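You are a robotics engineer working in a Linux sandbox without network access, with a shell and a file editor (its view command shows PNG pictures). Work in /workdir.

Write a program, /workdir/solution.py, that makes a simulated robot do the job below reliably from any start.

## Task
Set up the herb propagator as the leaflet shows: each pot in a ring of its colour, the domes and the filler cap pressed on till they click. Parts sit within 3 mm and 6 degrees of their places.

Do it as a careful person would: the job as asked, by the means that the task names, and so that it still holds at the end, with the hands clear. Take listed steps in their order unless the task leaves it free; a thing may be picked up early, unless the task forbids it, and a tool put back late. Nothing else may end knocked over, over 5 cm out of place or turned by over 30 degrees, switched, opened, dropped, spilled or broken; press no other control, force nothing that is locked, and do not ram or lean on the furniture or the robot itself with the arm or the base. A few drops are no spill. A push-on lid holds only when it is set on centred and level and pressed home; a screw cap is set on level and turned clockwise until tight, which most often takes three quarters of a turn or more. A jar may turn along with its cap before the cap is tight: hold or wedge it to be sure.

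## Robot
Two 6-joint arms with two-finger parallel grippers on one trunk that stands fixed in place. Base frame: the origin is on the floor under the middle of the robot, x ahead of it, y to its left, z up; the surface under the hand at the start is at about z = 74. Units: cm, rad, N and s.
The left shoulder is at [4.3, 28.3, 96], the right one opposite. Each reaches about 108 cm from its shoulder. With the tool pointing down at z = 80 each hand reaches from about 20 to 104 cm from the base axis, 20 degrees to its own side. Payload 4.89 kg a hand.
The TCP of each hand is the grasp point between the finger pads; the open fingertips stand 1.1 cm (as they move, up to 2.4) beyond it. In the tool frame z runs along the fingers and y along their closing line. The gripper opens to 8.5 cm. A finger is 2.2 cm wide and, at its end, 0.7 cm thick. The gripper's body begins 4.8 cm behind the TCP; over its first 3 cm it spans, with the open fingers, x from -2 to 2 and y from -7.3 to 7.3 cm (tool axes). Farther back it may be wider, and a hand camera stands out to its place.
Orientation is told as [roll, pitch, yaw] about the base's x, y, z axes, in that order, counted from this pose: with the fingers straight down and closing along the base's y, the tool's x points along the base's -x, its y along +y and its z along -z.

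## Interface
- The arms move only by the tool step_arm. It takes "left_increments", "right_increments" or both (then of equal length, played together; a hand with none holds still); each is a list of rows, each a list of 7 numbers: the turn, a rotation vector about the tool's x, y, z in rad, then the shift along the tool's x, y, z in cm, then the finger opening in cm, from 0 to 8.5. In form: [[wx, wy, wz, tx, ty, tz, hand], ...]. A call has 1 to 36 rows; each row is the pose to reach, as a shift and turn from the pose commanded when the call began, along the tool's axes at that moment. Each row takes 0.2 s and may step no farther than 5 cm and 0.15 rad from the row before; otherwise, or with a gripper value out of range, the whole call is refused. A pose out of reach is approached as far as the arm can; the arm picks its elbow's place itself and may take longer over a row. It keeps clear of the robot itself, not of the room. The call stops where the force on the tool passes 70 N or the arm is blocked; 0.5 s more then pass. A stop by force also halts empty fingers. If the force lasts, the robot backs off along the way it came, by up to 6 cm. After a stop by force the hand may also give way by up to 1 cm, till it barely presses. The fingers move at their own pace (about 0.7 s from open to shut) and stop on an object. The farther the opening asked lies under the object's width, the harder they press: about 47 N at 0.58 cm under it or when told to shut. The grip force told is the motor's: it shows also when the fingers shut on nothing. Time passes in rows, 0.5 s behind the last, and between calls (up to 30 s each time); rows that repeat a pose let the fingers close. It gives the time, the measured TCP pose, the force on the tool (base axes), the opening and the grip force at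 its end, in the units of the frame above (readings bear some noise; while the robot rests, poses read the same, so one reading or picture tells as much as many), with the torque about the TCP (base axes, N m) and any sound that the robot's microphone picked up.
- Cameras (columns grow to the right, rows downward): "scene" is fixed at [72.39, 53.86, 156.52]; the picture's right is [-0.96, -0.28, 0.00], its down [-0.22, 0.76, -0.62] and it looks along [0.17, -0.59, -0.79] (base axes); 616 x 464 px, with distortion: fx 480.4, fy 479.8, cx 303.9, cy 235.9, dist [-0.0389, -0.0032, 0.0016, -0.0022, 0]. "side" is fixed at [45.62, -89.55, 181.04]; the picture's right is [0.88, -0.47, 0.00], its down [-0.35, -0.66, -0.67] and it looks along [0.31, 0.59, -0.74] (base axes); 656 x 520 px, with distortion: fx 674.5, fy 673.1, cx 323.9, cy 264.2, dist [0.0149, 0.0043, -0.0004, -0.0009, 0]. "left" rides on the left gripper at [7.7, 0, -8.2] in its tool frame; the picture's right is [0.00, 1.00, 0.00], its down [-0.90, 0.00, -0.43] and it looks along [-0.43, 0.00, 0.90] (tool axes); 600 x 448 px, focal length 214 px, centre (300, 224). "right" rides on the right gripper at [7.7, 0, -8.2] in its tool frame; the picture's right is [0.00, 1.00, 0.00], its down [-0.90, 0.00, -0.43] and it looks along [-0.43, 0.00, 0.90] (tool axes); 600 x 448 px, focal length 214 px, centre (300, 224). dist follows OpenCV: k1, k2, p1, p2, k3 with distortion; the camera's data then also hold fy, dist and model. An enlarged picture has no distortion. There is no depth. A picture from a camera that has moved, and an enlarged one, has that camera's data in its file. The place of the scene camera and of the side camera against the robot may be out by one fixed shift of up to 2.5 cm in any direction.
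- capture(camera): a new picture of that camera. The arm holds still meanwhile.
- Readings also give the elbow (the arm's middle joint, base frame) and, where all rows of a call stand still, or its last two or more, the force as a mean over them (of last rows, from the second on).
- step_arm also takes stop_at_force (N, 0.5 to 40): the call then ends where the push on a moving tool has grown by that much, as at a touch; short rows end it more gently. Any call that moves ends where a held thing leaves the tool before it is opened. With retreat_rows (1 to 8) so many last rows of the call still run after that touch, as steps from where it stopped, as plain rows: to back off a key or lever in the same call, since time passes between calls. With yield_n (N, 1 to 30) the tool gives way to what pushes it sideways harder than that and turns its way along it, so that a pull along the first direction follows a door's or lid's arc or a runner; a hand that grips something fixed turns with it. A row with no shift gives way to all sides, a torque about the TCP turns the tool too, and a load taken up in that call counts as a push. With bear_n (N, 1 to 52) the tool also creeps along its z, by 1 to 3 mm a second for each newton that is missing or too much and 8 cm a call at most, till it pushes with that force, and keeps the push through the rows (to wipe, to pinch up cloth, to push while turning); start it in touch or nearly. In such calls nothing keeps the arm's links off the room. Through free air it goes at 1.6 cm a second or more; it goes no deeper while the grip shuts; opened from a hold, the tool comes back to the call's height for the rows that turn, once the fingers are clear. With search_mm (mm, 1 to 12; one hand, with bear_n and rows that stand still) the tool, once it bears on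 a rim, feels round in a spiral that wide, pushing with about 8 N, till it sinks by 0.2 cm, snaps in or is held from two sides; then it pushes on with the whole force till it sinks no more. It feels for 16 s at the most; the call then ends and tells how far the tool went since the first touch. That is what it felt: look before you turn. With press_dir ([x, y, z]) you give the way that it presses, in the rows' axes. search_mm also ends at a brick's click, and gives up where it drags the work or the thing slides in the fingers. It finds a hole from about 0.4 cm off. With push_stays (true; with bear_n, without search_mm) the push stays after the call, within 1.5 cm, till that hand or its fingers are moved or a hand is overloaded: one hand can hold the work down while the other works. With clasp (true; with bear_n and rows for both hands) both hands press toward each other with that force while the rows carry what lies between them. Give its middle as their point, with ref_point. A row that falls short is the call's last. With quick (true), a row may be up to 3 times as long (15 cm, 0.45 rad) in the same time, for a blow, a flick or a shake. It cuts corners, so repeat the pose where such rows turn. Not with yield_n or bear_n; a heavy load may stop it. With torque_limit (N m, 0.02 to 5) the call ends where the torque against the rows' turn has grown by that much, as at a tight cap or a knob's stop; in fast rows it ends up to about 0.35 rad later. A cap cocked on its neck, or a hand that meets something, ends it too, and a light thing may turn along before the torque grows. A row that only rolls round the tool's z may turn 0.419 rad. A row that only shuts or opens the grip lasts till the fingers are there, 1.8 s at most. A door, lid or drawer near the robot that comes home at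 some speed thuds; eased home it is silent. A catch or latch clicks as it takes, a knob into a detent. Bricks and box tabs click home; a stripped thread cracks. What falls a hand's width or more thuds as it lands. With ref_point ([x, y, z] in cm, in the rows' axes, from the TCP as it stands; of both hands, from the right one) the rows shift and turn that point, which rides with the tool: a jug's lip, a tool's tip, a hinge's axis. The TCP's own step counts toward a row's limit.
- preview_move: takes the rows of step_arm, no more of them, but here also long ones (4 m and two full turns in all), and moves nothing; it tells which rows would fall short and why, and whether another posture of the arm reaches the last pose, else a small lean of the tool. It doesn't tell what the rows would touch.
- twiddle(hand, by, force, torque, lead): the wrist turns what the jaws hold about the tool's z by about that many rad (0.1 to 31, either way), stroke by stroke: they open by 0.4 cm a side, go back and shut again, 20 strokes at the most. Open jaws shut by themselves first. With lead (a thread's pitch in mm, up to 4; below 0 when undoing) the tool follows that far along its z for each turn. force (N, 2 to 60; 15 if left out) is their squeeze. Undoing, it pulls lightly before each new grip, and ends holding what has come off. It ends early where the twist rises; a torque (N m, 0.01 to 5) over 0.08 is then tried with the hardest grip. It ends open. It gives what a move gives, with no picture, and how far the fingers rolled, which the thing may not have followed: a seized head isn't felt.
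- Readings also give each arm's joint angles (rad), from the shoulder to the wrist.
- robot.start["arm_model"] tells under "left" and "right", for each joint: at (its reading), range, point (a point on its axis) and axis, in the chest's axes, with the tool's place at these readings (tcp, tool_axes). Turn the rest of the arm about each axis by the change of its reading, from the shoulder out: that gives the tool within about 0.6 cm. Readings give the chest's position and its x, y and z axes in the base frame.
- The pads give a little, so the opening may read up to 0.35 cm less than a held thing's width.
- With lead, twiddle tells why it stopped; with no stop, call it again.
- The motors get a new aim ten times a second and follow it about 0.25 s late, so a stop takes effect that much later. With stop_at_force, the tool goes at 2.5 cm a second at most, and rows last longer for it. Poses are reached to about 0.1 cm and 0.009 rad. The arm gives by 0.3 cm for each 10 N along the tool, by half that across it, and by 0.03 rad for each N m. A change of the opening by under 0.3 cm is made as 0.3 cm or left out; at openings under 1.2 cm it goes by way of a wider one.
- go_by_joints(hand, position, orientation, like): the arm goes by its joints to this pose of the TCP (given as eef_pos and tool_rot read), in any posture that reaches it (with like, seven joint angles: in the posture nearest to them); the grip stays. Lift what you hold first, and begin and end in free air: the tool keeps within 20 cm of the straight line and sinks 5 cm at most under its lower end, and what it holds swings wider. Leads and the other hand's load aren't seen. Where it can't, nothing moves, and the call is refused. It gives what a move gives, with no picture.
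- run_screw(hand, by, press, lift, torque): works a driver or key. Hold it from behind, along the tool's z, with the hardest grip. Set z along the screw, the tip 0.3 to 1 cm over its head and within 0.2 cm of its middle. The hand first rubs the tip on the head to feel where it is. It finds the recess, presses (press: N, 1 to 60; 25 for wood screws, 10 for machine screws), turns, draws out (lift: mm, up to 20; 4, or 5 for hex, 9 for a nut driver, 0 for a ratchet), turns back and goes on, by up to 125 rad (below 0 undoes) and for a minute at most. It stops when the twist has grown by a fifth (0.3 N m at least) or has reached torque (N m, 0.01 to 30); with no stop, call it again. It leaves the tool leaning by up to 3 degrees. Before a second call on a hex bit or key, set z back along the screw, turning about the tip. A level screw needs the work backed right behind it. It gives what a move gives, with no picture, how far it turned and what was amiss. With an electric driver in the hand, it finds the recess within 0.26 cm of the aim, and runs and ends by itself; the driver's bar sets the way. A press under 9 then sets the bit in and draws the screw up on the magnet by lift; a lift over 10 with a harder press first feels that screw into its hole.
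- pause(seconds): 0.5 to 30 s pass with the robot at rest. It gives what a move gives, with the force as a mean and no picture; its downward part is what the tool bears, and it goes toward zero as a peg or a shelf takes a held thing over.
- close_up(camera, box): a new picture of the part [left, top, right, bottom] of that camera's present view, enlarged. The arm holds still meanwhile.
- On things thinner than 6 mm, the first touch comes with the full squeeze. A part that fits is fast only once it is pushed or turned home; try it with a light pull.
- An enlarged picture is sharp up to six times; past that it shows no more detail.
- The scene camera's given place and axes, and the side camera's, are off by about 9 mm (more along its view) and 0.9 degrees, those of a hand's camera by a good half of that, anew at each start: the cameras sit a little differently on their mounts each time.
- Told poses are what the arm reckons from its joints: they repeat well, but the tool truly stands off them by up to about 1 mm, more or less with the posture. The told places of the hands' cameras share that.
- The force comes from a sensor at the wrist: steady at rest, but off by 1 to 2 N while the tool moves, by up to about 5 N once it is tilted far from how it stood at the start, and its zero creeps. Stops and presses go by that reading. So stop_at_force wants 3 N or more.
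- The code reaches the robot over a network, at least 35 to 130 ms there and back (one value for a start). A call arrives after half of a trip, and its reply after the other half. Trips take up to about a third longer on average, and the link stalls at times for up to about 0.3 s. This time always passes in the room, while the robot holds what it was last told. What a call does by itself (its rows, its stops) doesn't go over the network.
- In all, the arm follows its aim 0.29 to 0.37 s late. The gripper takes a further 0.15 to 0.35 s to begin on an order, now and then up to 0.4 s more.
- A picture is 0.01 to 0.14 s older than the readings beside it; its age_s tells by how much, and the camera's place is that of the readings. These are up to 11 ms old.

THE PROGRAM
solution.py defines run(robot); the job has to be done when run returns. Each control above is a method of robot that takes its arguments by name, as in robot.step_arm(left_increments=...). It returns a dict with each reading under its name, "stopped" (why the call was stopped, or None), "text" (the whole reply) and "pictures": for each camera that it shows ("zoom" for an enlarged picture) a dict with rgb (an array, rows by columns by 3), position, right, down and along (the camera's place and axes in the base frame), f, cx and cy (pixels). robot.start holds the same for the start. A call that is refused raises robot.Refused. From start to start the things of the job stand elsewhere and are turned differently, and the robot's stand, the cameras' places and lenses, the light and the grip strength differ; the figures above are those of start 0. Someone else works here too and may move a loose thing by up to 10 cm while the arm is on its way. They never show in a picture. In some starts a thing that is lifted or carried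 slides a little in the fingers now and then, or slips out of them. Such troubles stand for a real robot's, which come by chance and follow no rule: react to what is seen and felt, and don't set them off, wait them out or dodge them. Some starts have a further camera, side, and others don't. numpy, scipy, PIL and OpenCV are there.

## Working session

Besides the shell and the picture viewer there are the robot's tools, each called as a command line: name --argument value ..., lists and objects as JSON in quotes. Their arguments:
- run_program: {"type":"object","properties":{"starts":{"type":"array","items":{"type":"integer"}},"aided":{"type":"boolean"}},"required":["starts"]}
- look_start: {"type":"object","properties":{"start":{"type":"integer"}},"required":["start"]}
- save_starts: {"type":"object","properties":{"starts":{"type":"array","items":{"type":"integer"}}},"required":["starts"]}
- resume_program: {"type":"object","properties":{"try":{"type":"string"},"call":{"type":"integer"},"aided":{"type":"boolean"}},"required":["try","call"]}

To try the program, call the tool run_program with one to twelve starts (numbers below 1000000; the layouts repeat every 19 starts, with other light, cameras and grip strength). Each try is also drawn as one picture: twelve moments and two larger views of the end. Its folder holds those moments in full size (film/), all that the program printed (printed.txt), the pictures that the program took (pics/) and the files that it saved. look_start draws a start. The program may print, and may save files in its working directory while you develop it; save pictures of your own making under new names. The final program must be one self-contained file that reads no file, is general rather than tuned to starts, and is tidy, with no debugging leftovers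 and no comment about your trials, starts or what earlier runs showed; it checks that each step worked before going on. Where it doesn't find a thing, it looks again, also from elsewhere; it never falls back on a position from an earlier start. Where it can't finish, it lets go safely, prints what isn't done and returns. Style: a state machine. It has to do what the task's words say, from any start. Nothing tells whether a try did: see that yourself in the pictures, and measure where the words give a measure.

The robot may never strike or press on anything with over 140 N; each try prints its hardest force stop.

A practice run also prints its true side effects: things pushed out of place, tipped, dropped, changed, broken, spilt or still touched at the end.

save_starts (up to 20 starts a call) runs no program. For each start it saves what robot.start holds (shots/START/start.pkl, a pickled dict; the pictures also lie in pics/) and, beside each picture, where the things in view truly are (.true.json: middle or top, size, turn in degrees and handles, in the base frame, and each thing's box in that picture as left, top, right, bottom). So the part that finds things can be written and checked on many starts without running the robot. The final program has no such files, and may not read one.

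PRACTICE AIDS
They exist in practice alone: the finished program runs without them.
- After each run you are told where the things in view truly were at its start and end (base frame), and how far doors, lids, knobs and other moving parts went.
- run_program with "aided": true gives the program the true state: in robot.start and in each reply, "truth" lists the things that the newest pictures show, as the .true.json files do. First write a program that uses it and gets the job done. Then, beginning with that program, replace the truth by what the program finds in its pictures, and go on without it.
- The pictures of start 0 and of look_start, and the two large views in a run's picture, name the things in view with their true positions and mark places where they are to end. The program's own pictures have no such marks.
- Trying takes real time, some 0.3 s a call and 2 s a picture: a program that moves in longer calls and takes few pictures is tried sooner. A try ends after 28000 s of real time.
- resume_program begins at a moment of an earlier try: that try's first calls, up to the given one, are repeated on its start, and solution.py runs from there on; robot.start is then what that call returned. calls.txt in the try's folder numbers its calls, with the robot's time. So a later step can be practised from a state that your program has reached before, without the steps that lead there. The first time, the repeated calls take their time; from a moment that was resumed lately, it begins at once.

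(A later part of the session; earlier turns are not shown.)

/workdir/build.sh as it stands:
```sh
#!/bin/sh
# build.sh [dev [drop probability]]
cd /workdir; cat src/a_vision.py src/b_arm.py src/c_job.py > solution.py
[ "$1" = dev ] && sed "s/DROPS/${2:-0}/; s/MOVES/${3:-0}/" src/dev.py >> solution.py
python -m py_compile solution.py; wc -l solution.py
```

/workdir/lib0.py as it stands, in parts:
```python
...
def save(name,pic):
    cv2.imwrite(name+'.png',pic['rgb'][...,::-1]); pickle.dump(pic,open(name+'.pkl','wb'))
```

run_program --starts '[54,55,56,57,58,59,60,61,62,63]' --aided false

```text
start 54: the program ran to its end; ended at 582 s after 360 calls; force stops 0; side effects: none; picture: runs/029_start54/film.png
truly, at the start (base frame, cm): propagator trough middle [85.0, -3.0, 76.1], turned -90.0 degrees; gauge tube middle [83.0, 19.3, 78.2], turned -90.0 degrees; red-tipped float middle [76.0, 19.3, 79.3], turned -90.0 degrees; pot deck middle [88.5, 32.5, 75.8], turned 0.0 degrees; orange basil pot middle [85.5, -48.9, 76.7], turned -96.0 degrees; orange basil pot middle [91.3, -33.5, 77.1], turned -90.0 degrees; yellow parsley pot middle [91.3, -42.1, 77.1], turned -90.0 degrees; yellow parsley pot middle [109.2, -32.5, 76.7], turned -135.0 degrees; purple chive pot middle [101.3, -44.9, 77.1], turned -162.0 degrees; purple chive pot middle [91.3, -24.9, 77.1], turned -90.0 degrees; clear dome middle [83.7, -24.9, 76.8], turned -90.0 degrees; clear dome middle [83.7, -33.5, 76.8], turned -90.0 degrees; blue filler cap middle [90.0, 19.3, 75.6], turned -90.0 degrees; clear dome middle [83.7, -42.1, 76.8], turned -90.0 degrees; clear dome middle [76.1, -24.9, 76.8], turned -90.0 degrees; clear dome middle [76.1, -33.5, 76.8], turned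 -90.0 degrees
truly, at the end (base frame, cm): propagator trough middle [85.0, -3.0, 76.1], turned -90.0 degrees; gauge tube middle [88.8, -14.8, 78.4], turned -110.0 degrees; red-tipped float middle [88.8, -14.8, 79.3], turned -115.0 degrees; pot deck middle [85.1, -3.0, 78.8], turned -90.0 degrees; orange basil pot middle [88.7, 7.4, 77.5], turned -91.0 degrees; orange basil pot middle [81.5, 7.4, 77.5], turned -64.0 degrees; yellow parsley pot middle [88.8, -0.2, 77.5], turned -64.0 degrees; yellow parsley pot middle [81.6, -0.2, 77.5], turned -115.0 degrees; purple chive pot middle [81.6, -7.8, 77.5], turned -137.0 degrees; purple chive pot middle [88.8, -7.7, 77.5], turned -60.0 degrees; clear dome middle [81.6, -7.8, 82.0], turned -100.0 degrees; clear dome middle [81.6, -0.2, 82.0], turned -69.0 degrees; blue filler cap middle [81.6, -14.8, 78.2], turned 155.0 degrees; clear dome middle [88.8, -7.7, 82.0], turned -101.0 degrees; clear dome middle [81.5, 7.4, 82.0], turned -65.0 degrees; clear dome middle [88.8, -0.2, 82.0], turned -45.0 degrees
The propagator is set up.

start 55: the program ran to its end; ended at 619 s after 377 calls; force stops 0; side effects: none; picture: runs/029_start55/film.png
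truly, at the start (base frame, cm): propagator trough middle [83.2, 7.1, 76.1], turned -87.0 degrees; gauge tube middle [83.0, 29.3, 78.2], turned -90.0 degrees; red-tipped float middle [76.0, 29.3, 79.3], turned -90.0 degrees; pot deck middle [88.5, 42.5, 75.8], turned 0.0 degrees; orange basil pot middle [96.2, -25.7, 77.1], turned -135.0 degrees; orange basil pot middle [108.1, -18.8, 76.7], turned -96.0 degrees; yellow parsley pot middle [111.3, -38.0, 76.7], turned -43.0 degrees; yellow parsley pot middle [110.3, -26.9, 76.7], turned -156.0 degrees; purple chive pot middle [93.7, -33.5, 77.1], turned -38.0 degrees; purple chive pot middle [90.4, -15.9, 77.1], turned -91.0 degrees; clear dome middle [82.8, -15.7, 76.8], turned -91.0 degrees; clear dome middle [82.6, -24.3, 76.8], turned -91.0 degrees; blue filler cap middle [90.0, 29.3, 75.6], turned -90.0 degrees; clear dome middle [82.5, -32.9, 76.8], turned -91.0 degrees; clear dome middle [75.2, -15.6, 76.8], turned -91.0 degrees; clear dome middle [75.0, -24.2, 76.8], turned -91.0 degrees
truly, at the end (base frame, cm): propagator trough middle [83.3, 7.1, 76.1], turned -87.0 degrees; gauge tube middle [87.7, -4.5, 78.4], turned -112.0 degrees; red-tipped float middle [87.7, -4.5, 79.3], turned -111.0 degrees; pot deck middle [83.4, 7.1, 78.8], turned -87.0 degrees; orange basil pot middle [86.4, 17.7, 77.5], turned -167.0 degrees; orange basil pot middle [79.1, 17.2, 77.5], turned -68.0 degrees; yellow parsley pot middle [79.6, 9.6, 77.5], turned -45.0 degrees; yellow parsley pot middle [86.8, 10.0, 77.5], turned -102.0 degrees; purple chive pot middle [87.3, 2.5, 77.5], turned 11.0 degrees; purple chive pot middle [80.0, 2.0, 77.5], turned -68.0 degrees; clear dome middle [80.0, 2.0, 82.0], turned -78.0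 degrees; clear dome middle [79.6, 9.6, 82.0], turned -99.0 degrees; blue filler cap middle [80.5, -4.9, 78.2], turned -120.0 degrees; clear dome middle [87.3, 2.5, 82.0], turned -44.0 degrees; clear dome middle [79.1, 17.2, 82.0], turned -67.0 degrees; clear dome middle [86.8, 10.0, 82.0], turned -63.0 degrees
The propagator is set up.

start 56: the program ran to its end; ended at 600 s after 369 calls; force stops 0; side effects: none; picture: runs/029_start56/film.png
truly, at the start (base frame, cm): propagator trough middle [85.0, 2.0, 76.1], turned -90.0 degrees; gauge tube middle [82.4, 25.3, 78.2], turned -87.0 degrees; red-tipped float middle [75.4, 24.9, 79.3], turned -87.0 degrees; pot deck middle [87.1, 38.8, 75.8], turned 3.0 degrees; orange basil pot middle [111.5, -33.1, 76.7], turned -64.0 degrees; orange basil pot middle [91.3, -28.5, 77.1], turned -90.0 degrees; yellow parsley pot middle [92.3, -39.9, 77.1], turned 122.0 degrees; yellow parsley pot middle [100.5, -38.6, 77.1], turned -85.0 degrees; purple chive pot middle [99.6, -31.4, 77.1], turned -115.0 degrees; purple chive pot middle [91.3, -19.9, 77.1], turned -90.0 degrees; clear dome middle [83.7, -19.9, 76.8], turned -90.0 degrees; clear dome middle [83.7, -28.5, 76.8], turned -90.0 degrees; blue filler cap middle [89.4, 25.7, 75.6], turned -87.0 degrees; clear dome middle [83.7, -37.1, 76.8], turned -90.0 degrees; clear dome middle [76.1, -19.9, 76.8], turned -90.0 degrees; clear dome middle [76.1, -28.5, 76.8], turned -90.0 degrees
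truly, at the end (base frame, cm): propagator trough middle [85.0, 2.0, 76.1], turned -90.0 degrees; gauge tube middle [88.7, -9.8, 78.4], turned -109.0 degrees; red-tipped float middle [88.6, -9.9, 79.3], turned -107.0 degrees; pot deck middle [85.1, 1.9, 78.8], turned -90.0 degrees; orange basil pot middle [81.6, 12.3, 77.5], turned -35.0 degrees; orange basil pot middle [88.7, 12.3, 77.5], turned -65.0 degrees; yellow parsley pot middle [88.7, 4.6, 77.5], turned 147.0 degrees; yellow parsley pot middle [81.6, 4.7, 77.5], turned -85.0 degrees; purple chive pot middle [81.5, -2.8, 77.5], turned -91.0 degrees; purple chive pot middle [88.7, -2.9, 77.5], turned 155.0 degrees; clear dome middle [81.5, -2.8, 82.0], turned 95.0 degrees; clear dome middle [81.6, 4.7, 82.0], turned -70.0 degrees; blue filler cap middle [81.5, -9.9, 78.2], turned 138.0 degrees; clear dome middle [88.7, -2.9, 82.0], turned -47.0 degrees; clear dome middle [81.6, 12.3, 82.0], turned -66.0 degrees; clear dome middle [88.7, 4.6, 82.0], turned -40.0 degrees
The propagator is set up.

start 57: the program ran to its end; ended at 596 s after 362 calls; force stops 0; side effects: none; picture: runs/029_start57/film.png
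truly, at the start (base frame, cm): propagator trough middle [85.0, -8.0, 76.1], turned -90.0 degrees; gauge tube middle [83.0, 15.9, 78.2], turned -89.0 degrees; red-tipped float middle [76.0, 15.8, 79.3], turned -89.0 degrees; pot deck middle [88.3, 29.1, 75.8], turned 1.0 degrees; orange basil pot middle [110.2, -34.0, 76.7], turned -14.0 degrees; orange basil pot middle [85.2, -54.0, 76.7], turned -3.0 degrees; yellow parsley pot middle [106.3, -43.3, 76.7], turned -160.0 degrees; yellow parsley pot middle [99.2, -34.1, 77.1], turned -7.0 degrees; purple chive pot middle [95.5, -48.4, 77.1], turned 31.0 degrees; purple chive pot middle [91.3, -29.9, 77.1], turned -90.0 degrees; clear dome middle [83.7, -29.9, 76.8], turned -90.0 degrees; clear dome middle [83.7, -38.5, 76.8], turned -90.0 degrees; blue filler cap middle [90.0, 16.0, 75.6], turned -89.0 degrees; clear dome middle [83.7, -47.1, 76.8], turned -90.0 degrees; clear dome middle [76.1, -29.9, 76.8], turned -90.0 degrees; clear dome middle [76.1, -38.5, 76.8], turned -90.0 degrees
truly, at the end (base frame, cm): propagator trough middle [85.0, -8.0, 76.1], turned -90.0 degrees; gauge tube middle [88.7, -19.6, 78.4], turned -114.0 degrees; red-tipped float middle [88.7, -19.7, 79.3], turned -114.0 degrees; pot deck middle [85.1, -7.9, 78.8], turned -90.0 degrees; orange basil pot middle [81.6, 2.6, 77.5], turned 11.0 degrees; orange basil pot middle [88.7, 2.5, 77.5], turned -3.0 degrees; yellow parsley pot middle [81.5, -5.1, 77.5], turned -145.0 degrees; yellow parsley pot middle [88.8, -5.0, 77.5], turned 13.0 degrees; purple chive pot middle [81.6, -12.7, 77.5], turned 76.0 degrees; purple chive pot middle [88.7, -12.6, 77.5], turned -35.0 degrees; clear dome middle [81.6, -12.7, 82.0], turned -165.0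 degrees; clear dome middle [81.6, 2.6, 82.0], turned -57.0 degrees; blue filler cap middle [81.5, -19.7, 78.2], turned -69.0 degrees; clear dome middle [81.5, -5.1, 82.0], turned -69.0 degrees; clear dome middle [88.7, -12.6, 82.0], turned -119.0 degrees; clear dome middle [88.7, 2.5, 82.0], turned -44.0 degrees
The propagator is set up.

start 58: the program ran to its end; ended at 637 s after 374 calls; force stops 0; side effects: none; picture: runs/029_start58/film.png
truly, at the start (base frame, cm): propagator trough middle [83.0, -3.2, 76.1], turned -90.0 degrees; gauge tube middle [83.0, 19.3, 78.2], turned -90.0 degrees; red-tipped float middle [76.0, 19.3, 79.3], turned -90.0 degrees; pot deck middle [88.5, 32.5, 75.8], turned 0.0 degrees; orange basil pot middle [102.0, -33.2, 77.1], turned -27.0 degrees; orange basil pot middle [91.3, -33.5, 77.1], turned -90.0 degrees; yellow parsley pot middle [94.2, -41.1, 77.1], turned -119.0 degrees; yellow parsley pot middle [98.9, -24.9, 77.1], turned -90.0 degrees; purple chive pot middle [107.5, -49.5, 76.7], turned 66.0 degrees; purple chive pot middle [84.6, -49.4, 76.7], turned 55.0 degrees; clear dome middle [83.7, -24.9, 76.8], turned -90.0 degrees; clear dome middle [83.7, -33.5, 76.8], turned -90.0 degrees; blue filler cap middle [90.0, 19.3, 75.6], turned -90.0 degrees; clear dome middle [83.7, -42.1, 76.8], turned -90.0 degrees; clear dome middle [76.1, -24.9, 76.8], turned -90.0 degrees; clear dome middle [76.1, -33.5, 76.8], turned -90.0 degrees
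truly, at the end (base frame, cm): propagator trough middle [83.1, -3.2, 76.1], turned -90.0 degrees; gauge tube middle [86.8, -14.9, 78.4], turned -110.0 degrees; red-tipped float middle [86.8, -15.0, 79.3], turned -115.0 degrees; pot deck middle [83.1, -3.2, 78.8], turned -90.0 degrees; orange basil pot middle [79.4, 7.3, 77.5], turned -2.0 degrees; orange basil pot middle [86.6, 7.3, 77.5], turned 14.0 degrees; yellow parsley pot middle [86.7, -0.3, 77.5], turned -93.0 degrees; yellow parsley pot middle [79.4, -0.4, 77.5], turned 20.0 degrees; purple chive pot middle [79.6, -8.0, 77.5], turned 90.0 degrees; purple chive pot middle [86.8, -7.9, 77.5], turned 2.0 degrees; clear dome middle [79.6, -8.0, 82.0], turned -113.0 degrees; clear dome middle [79.4, -0.4, 82.0], turned -41.0 degrees; blue filler cap middle [79.6, -15.0, 78.2], turned 150.0 degrees; clear dome middle [86.8, -7.9, 82.0], turned 1.0 degrees; clear dome middle [79.4, 7.3, 82.0], turned -69.0 degrees; clear dome middle [86.7, -0.3, 82.0], turned -69.0 degrees
The propagator is set up.

start 59: the program ran to its end; ended at 591 s after 371 calls; force stops 0; side effects: none; picture: runs/029_start59/film.png
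truly, at the start (base frame, cm): propagator trough middle [82.8, 6.9, 76.1], turned -92.0 degrees; gauge tube middle [83.0, 30.6, 78.2], turned -89.0 degrees; red-tipped float middle [76.0, 30.5, 79.3], turned -89.0 degrees; pot deck middle [88.3, 43.9, 75.8], turned 1.0 degrees; orange basil pot middle [102.3, -26.9, 77.1], turned 92.0 degrees; orange basil pot middle [111.3, -34.6, 76.7], turned -55.0 degrees; yellow parsley pot middle [94.1, -38.9, 76.7], turned 44.0 degrees; yellow parsley pot middle [98.9, -14.9, 77.1], turned -90.0 degrees; purple chive pot middle [109.8, -22.1, 76.7], turned -7.0 degrees; purple chive pot middle [91.3, -14.9, 77.1], turned -90.0 degrees; clear dome middle [83.7, -14.9, 76.8], turned -90.0 degrees; clear dome middle [83.7, -23.5, 76.8], turned -90.0 degrees; blue filler cap middle [90.0, 30.7, 75.6], turned -89.0 degrees; clear dome middle [83.7, -32.1, 76.8], turned -90.0 degrees; clear dome middle [76.1, -14.9, 76.8], turned -90.0 degrees; clear dome middle [76.1, -23.5, 76.8], turned -90.0 degrees
truly, at the end (base frame, cm): propagator trough middle [82.9, 6.9, 76.1], turned -92.0 degrees; gauge tube middle [86.1, -5.2, 78.4], turned -112.0 degrees; red-tipped float middle [86.1, -5.3, 79.3], turned -121.0 degrees; pot deck middle [83.0, 6.8, 78.8], turned -92.0 degrees; orange basil pot middle [87.0, 17.0, 77.5], turned 120.0 degrees; orange basil pot middle [79.8, 17.3, 77.5], turned 5.0 degrees; yellow parsley pot middle [86.7, 9.4, 77.5], turned 72.0 degrees; yellow parsley pot middle [79.5, 9.8, 77.5], turned -82.0 degrees; purple chive pot middle [79.2, 2.2, 77.5], turned 7.0 degrees; purple chive pot middle [86.4, 1.8, 77.5], turned -52.0 degrees; clear dome middle [79.2, 2.2, 82.0], turned -75.0 degrees; clear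 dome middle [79.5, 9.8, 82.0], turned 177.0 degrees; blue filler cap middle [78.9, -4.9, 78.2], turned -46.0 degrees; clear dome middle [86.4, 1.8, 82.0], turned -26.0 degrees; clear dome middle [79.8, 17.3, 82.0], turned -72.0 degrees; clear dome middle [86.7, 9.4, 82.0], turned -67.0 degrees
The propagator is set up.

start 60: the program ran to its end; ended at 613 s after 378 calls; force stops 0; side effects: none; picture: runs/029_start60/film.png
truly, at the start (base frame, cm): propagator trough middle [82.7, -3.4, 76.1], turned -87.0 degrees; gauge tube middle [82.7, 19.5, 78.2], turned -88.0 degrees; red-tipped float middle [75.7, 19.3, 79.3], turned -88.0 degrees; pot deck middle [87.8, 32.9, 75.8], turned 2.0 degrees; orange basil pot middle [90.3, -44.8, 77.1], turned -6.0 degrees; orange basil pot middle [91.3, -33.5, 77.1], turned -90.0 degrees; yellow parsley pot middle [111.1, -29.8, 76.7], turned -138.0 degrees; yellow parsley pot middle [108.2, -42.7, 76.7], turned -145.0 degrees; purple chive pot middle [108.2, -50.6, 76.7], turned -10.0 degrees; purple chive pot middle [91.3, -24.9, 77.1], turned -90.0 degrees; clear dome middle [83.7, -24.9, 76.8], turned -90.0 degrees; clear dome middle [83.7, -33.5, 76.8], turned -90.0 degrees; blue filler cap middle [89.7, 19.7, 75.6], turned -88.0 degrees; clear dome middle [83.7, -42.1, 76.8], turned -90.0 degrees; clear dome middle [76.1, -24.9, 76.8], turned -90.0 degrees; clear dome middle [76.1, -33.5, 76.8], turned -90.0 degrees
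truly, at the end (base frame, cm): propagator trough middle [82.8, -3.3, 76.1], turned -87.0 degrees; gauge tube middle [87.2, -15.0, 78.4], turned -110.0 degrees; red-tipped float middle [87.2, -15.1, 79.3], turned -134.0 degrees; pot deck middle [82.8, -3.4, 78.8], turned -87.0 degrees; orange basil pot middle [85.8, 7.3, 77.5], turned 28.0 degrees; orange basil pot middle [78.6, 6.8, 77.5], turned -63.0 degrees; yellow parsley pot middle [79.1, -0.8, 77.5], turned -149.0 degrees; yellow parsley pot middle [86.3, -0.4, 77.5], turned -91.0 degrees; purple chive pot middle [79.5, -8.4, 77.5], turned 14.0 degrees; purple chive pot middle [86.8, -7.9, 77.5], turned -166.0 degrees; clear dome middle [79.5, -8.4, 82.0], turned -65.0 degrees; clear dome middle [79.1, -0.8, 82.0], turned -17.0 degrees; blue filler cap middle [79.9, -15.4, 78.2], turned -75.0 degrees; clear dome middle [78.6, 6.8, 82.0], turned -57.0 degrees; clear dome middle [86.8, -7.9, 82.0], turned -53.0 degrees; clear dome middle [86.3, -0.4, 82.0], turned 120.0 degrees
The propagator is set up.

start 61: the program ran to its end; ended at 582 s after 366 calls; force stops 0; side effects: none; picture: runs/029_start61/film.png
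truly, at the start (base frame, cm): propagator trough middle [84.8, -13.1, 76.1], turned -87.0 degrees; gauge tube middle [83.0, 9.3, 78.2], turned -90.0 degrees; red-tipped float middle [76.0, 9.3, 79.3], turned -90.0 degrees; pot deck middle [88.5, 22.5, 75.8], turned 0.0 degrees; orange basil pot middle [100.2, -38.7, 77.1], turned 169.0 degrees; orange basil pot middle [110.9, -48.0, 76.7], turned 57.0 degrees; yellow parsley pot middle [91.3, -52.1, 77.1], turned -90.0 degrees; yellow parsley pot middle [111.0, -39.2, 76.7], turned -174.0 degrees; purple chive pot middle [84.9, -59.5, 76.7], turned -104.0 degrees; purple chive pot middle [90.9, -44.5, 77.1], turned -140.0 degrees; clear dome middle [83.7, -34.9, 76.8], turned -90.0 degrees; clear dome middle [83.7, -43.5, 76.8], turned -90.0 degrees; blue filler cap middle [90.0, 9.3, 75.6], turned -90.0 degrees; clear dome middle [83.7, -52.1, 76.8], turned -90.0 degrees; clear dome middle [76.1, -34.9, 76.8], turned -90.0 degrees; clear dome middle [76.1, -43.5, 76.8], turned -90.0 degrees
truly, at the end (base frame, cm): propagator trough middle [84.8, -13.1, 76.1], turned -87.0 degrees; gauge tube middle [89.2, -24.7, 78.4], turned -112.0 degrees; red-tipped float middle [89.2, -24.8, 79.3], turned -117.0 degrees; pot deck middle [84.9, -13.1, 78.8], turned -87.0 degrees; orange basil pot middle [88.0, -2.5, 77.5], turned -167.0 degrees; orange basil pot middle [80.7, -3.0, 77.5], turned 45.0 degrees; yellow parsley pot middle [88.4, -10.1, 77.5], turned -66.0 degrees; yellow parsley pot middle [81.1, -10.5, 77.5], turned 159.0 degrees; purple chive pot middle [88.7, -17.7, 77.5], turned -26.0 degrees; purple chive pot middle [81.6, -18.1, 77.5], turned 124.0 degrees; clear dome middle [81.1, -10.5, 82.0],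 turned -39.0 degrees; clear dome middle [80.7, -3.0, 82.0], turned -72.0 degrees; blue filler cap middle [82.0, -25.1, 78.2], turned 162.0 degrees; clear dome middle [81.6, -18.1, 82.0], turned -120.0 degrees; clear dome middle [88.4, -10.1, 82.0], turned -158.0 degrees; clear dome middle [88.0, -2.5, 82.0], turned -55.0 degrees
The propagator is set up.

start 62: the program ran to its end; ended at 619 s after 360 calls; force stops 0; side effects: none; picture: runs/029_start62/film.png
truly, at the start (base frame, cm): propagator trough middle [85.0, -3.0, 76.1], turned -90.0 degrees; gauge tube middle [83.0, 19.3, 78.2], turned -90.0 degrees; red-tipped float middle [76.0, 19.3, 79.3], turned -90.0 degrees; pot deck middle [88.5, 32.5, 75.8], turned 0.0 degrees; orange basil pot middle [111.9, -46.1, 76.7], turned 177.0 degrees; orange basil pot middle [95.9, -32.6, 77.1], turned -80.0 degrees; yellow parsley pot middle [90.9, -40.3, 77.1], turned 5.0 degrees; yellow parsley pot middle [106.5, -36.1, 76.7], turned 80.0 degrees; purple chive pot middle [98.9, -42.1, 77.1], turned -90.0 degrees; purple chive pot middle [91.3, -24.9, 77.1], turned -90.0 degrees; clear dome middle [83.7, -24.9, 76.8], turned -90.0 degrees; clear dome middle [83.7, -33.5, 76.8], turned -90.0 degrees; blue filler cap middle [90.0, 19.3, 75.6], turned -90.0 degrees; clear dome middle [83.7, -42.1, 76.8], turned -90.0 degrees; clear dome middle [76.1, -24.9, 76.8], turned -90.0 degrees; clear dome middle [76.1, -33.5, 76.8], turned -90.0 degrees
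truly, at the end (base frame, cm): propagator trough middle [85.0, -3.0, 76.1], turned -90.0 degrees; gauge tube middle [88.8, -14.8, 78.4], turned -110.0 degrees; red-tipped float middle [88.7, -14.9, 79.3], turned -137.0 degrees; pot deck middle [85.1, -3.1, 78.8], turned -90.0 degrees; orange basil pot middle [81.4, 7.4, 77.5], turned 163.0 degrees; orange basil pot middle [88.6, 7.4, 77.5], turned 30.0 degrees; yellow parsley pot middle [88.7, -0.2, 77.5], turned 20.0 degrees; yellow parsley pot middle [81.5, -0.2, 77.5], turned 52.0 degrees; purple chive pot middle [81.5, -7.9, 77.5], turned -70.0 degrees; purple chive pot middle [88.7, -7.8, 77.5], turned -175.0 degrees; clear dome middle [81.5, -7.9, 82.0], turned -114.0 degrees; clear dome middle [81.5, -0.2, 82.0], turned -75.0 degrees; blue filler cap middle [81.6, -14.9, 78.2], turned 148.0 degrees; clear dome middle [88.7, -7.8, 82.0], turned -70.0 degrees; clear dome middle [81.4, 7.4, 82.0], turned -68.0 degrees; clear dome middle [88.7, -0.2, 82.0], turned -47.0 degrees
The propagator is set up.

start 63: the program ran to its end; ended at 610 s after 363 calls; force stops 0; side effects: none; picture: runs/029_start63/film.png
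truly, at the start (base frame, cm): propagator trough middle [84.4, -2.9, 76.1], turned -89.0 degrees; gauge tube middle [83.0, 19.3, 78.2], turned -90.0 degrees; red-tipped float middle [76.0, 19.3, 79.3], turned -90.0 degrees; pot deck middle [88.5, 32.5, 75.8], turned 0.0 degrees; orange basil pot middle [102.3, -34.5, 77.1], turned -68.0 degrees; orange basil pot middle [95.4, -31.0, 77.1], turned 179.0 degrees; yellow parsley pot middle [91.3, -42.1, 77.1], turned -90.0 degrees; yellow parsley pot middle [98.9, -24.9, 77.1], turned -90.0 degrees; purple chive pot middle [94.5, -49.6, 76.7], turned 91.0 degrees; purple chive pot middle [91.3, -24.9, 77.1], turned -90.0 degrees; clear dome middle [83.7, -24.9, 76.8], turned -90.0 degrees; clear dome middle [83.7, -33.5, 76.8], turned -90.0 degrees; blue filler cap middle [90.0, 19.3, 75.6], turned -90.0 degrees; clear dome middle [83.7, -42.1, 76.8], turned -90.0 degrees; clear dome middle [76.1, -24.9, 76.8], turned -90.0 degrees; clear dome middle [76.1, -33.5, 76.8], turned -90.0 degrees
truly, at the end (base frame, cm): propagator trough middle [84.4, -2.9, 76.1], turned -89.0 degrees; gauge tube middle [88.3, -14.6, 78.4], turned -110.0 degrees; red-tipped float middle [88.3, -14.7, 79.3], turned -115.0 degrees; pot deck middle [84.5, -2.9, 78.8], turned -89.0 degrees; orange basil pot middle [80.7, 7.4, 77.5], turned -38.0 degrees; orange basil pot middle [87.9, 7.5, 77.5], turned -160.0 degrees; yellow parsley pot middle [88.0, -0.1, 77.5], turned -64.0 degrees; yellow parsley pot middle [80.8, -0.2, 77.5], turned 15.0 degrees; purple chive pot middle [81.0, -7.7, 77.5], turned 123.0 degrees; purple chive pot middle [88.2, -7.6, 77.5], turned -64.0 degrees; clear dome middle [81.0, -7.7, 82.0], turned -104.0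 degrees; clear dome middle [80.8, -0.2, 82.0], turned 18.0 degrees; blue filler cap middle [81.1, -14.8, 78.2], turned 152.0 degrees; clear dome middle [88.2, -7.6, 82.0], turned -47.0 degrees; clear dome middle [80.7, 7.4, 82.0], turned -70.0 degrees; clear dome middle [88.0, -0.1, 82.0], turned -68.0 degrees
The propagator is set up.
```

View /workdir/runs/029_start58/film.png

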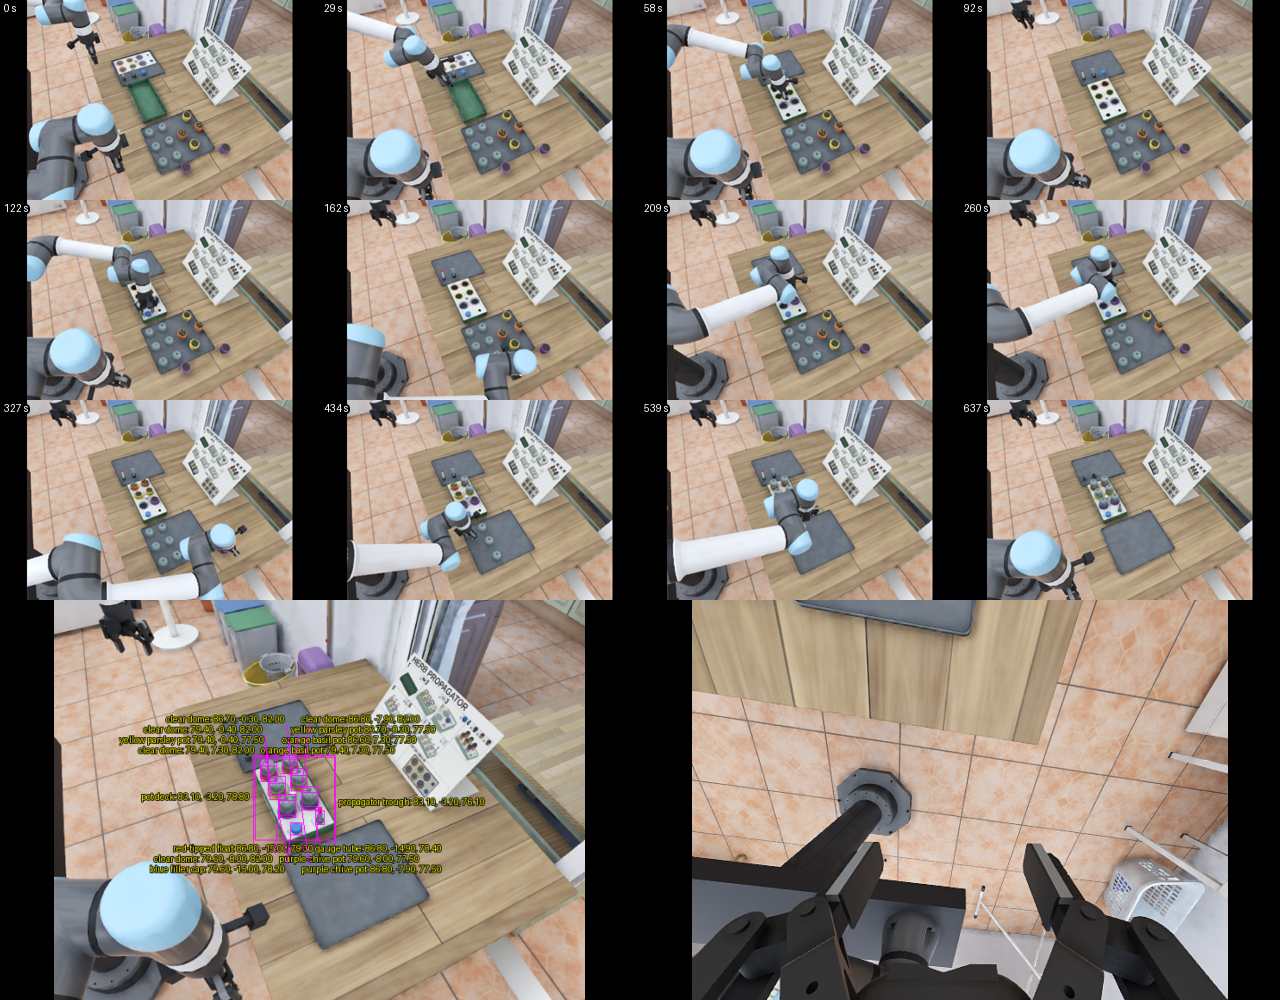

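```bash
cd /workdir; cp solution.py bak/v29/solution_clean.py; ls runs/029_start58 runs/029_start58/film; ls runs/029_start58/pics | tail -6; tail -12 runs/029_start58/calls.txt; cat mont.py
```

```text
runs/029_start58:
calls.txt
film
film.png
pics
printed.txt
solution.py

runs/029_start58/film:
00_0s.png
01_29s.png
02_58s.png
03_92s.png
04_122s.png
05_162s.png
06_209s.png
07_260s.png
08_327s.png
09_434s.png
10_539s.png
11_637s.png
412_zoom.json
412_zoom.png
414_right.json
414_right.png
417_right.json
417_right.png
363 618.1 s close_up
364 624.2 s step_arm
365 625.6 s step_arm
366 627.0 s step_arm
367 627.1 s capture
368 627.2 s close_up
369 629.5 s step_arm
370 629.6 s capture
371 631.8 s step_arm
372 631.9 s capture
373 633.4 s step_arm
374 636.8 s step_arm
import sys
from PIL import Image
out,cols,rotate=sys.argv[1],int(sys.argv[2]),int(sys.argv[3])
ims=[Image.open(f).convert('RGB').rotate(rotate) for f in sys.argv[4:]]
w=max(i.width for i in ims);h=max(i.height for i in ims)
W=Image.new('RGB',(w*min(cols,len(ims)),h*((len(ims)+cols-1)//cols)))
for k,i in enumerate(ims): W.paste(i,(w*(k%cols),h*(k//cols)))
W.save(out)
```

```bash
cd /workdir; cat > endv.py <<'EOF'
# endv.py RUN : the last inspection picture of each start, cropped round the propagator
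import sys, glob, re
from PIL import Image, ImageDraw
ims=[]
for d in sorted(glob.glob('runs/%s_start*'%sys.argv[1]), key=lambda d:int(d.split('start')[1])):
    f=sorted(glob.glob(d+'/pics/*_right.png')+glob.glob(d+'/pics/*_left.png'), key=lambda f:int(re.findall(r'(\d+)_',f.split('/')[-1])[0]))[-1]
    im=Image.open(f).convert('RGB').rotate(180); w,h=im.size
    im=im.crop((w//2-165,h//2-80,w//2+165,h//2+140)).resize((495,330),Image.LANCZOS)
    ImageDraw.Draw(im).text((4,4),d.split('_')[1],fill=(255,255,0)); ims.append(im)
W=Image.new('RGB',(495*3,330*((len(ims)+2)//3)))
for k,i in enumerate(ims): W.paste(i,(495*(k%3),330*(k//3)))
W.save('v/end.png')
EOF
python endv.py 029; cat runs/029_start58/printed.txt; for s in 54 55 56 57 58 59 60 61 62 63; do echo $s $(grep -c step_arm runs/029_start$s/calls.txt) $(awk '{print $4}' runs/029_start$s/calls.txt | sort | uniq -c | tr '\n' ' '); done
```

```text
The propagator is set up.
54 221 74 capture 65 close_up 221 step_arm
55 236 76 capture 65 close_up 236 step_arm
56 230 74 capture 65 close_up 230 step_arm
57 224 73 capture 65 close_up 224 step_arm
58 231 73 capture 70 close_up 231 step_arm
59 232 74 capture 65 close_up 232 step_arm
60 233 76 capture 69 close_up 233 step_arm
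61 224 75 capture 67 close_up 224 step_arm
62 223 72 capture 65 close_up 223 step_arm
63 225 73 capture 65 close_up 225 step_arm
```

View /workdir/v/end.png

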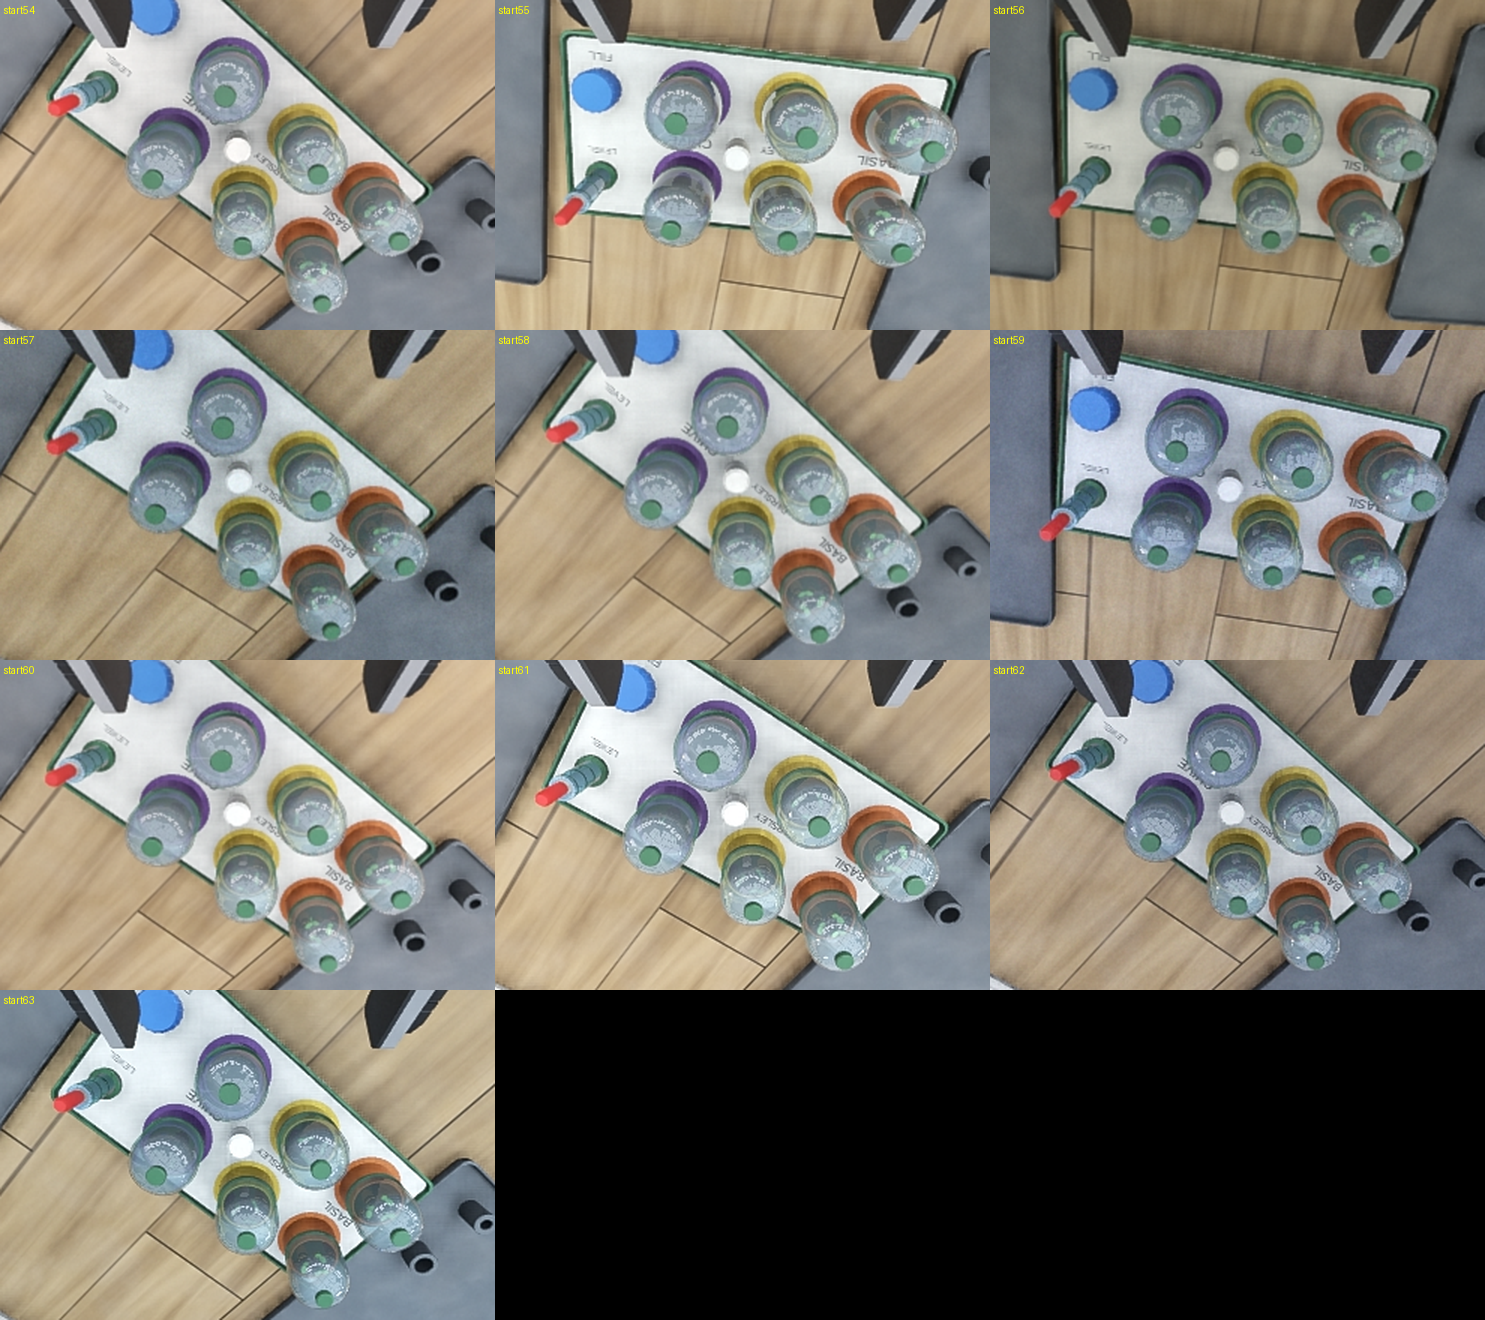

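```bash
cd /workdir; ./build.sh dev 0 0
```

```text
1939 solution.py
```

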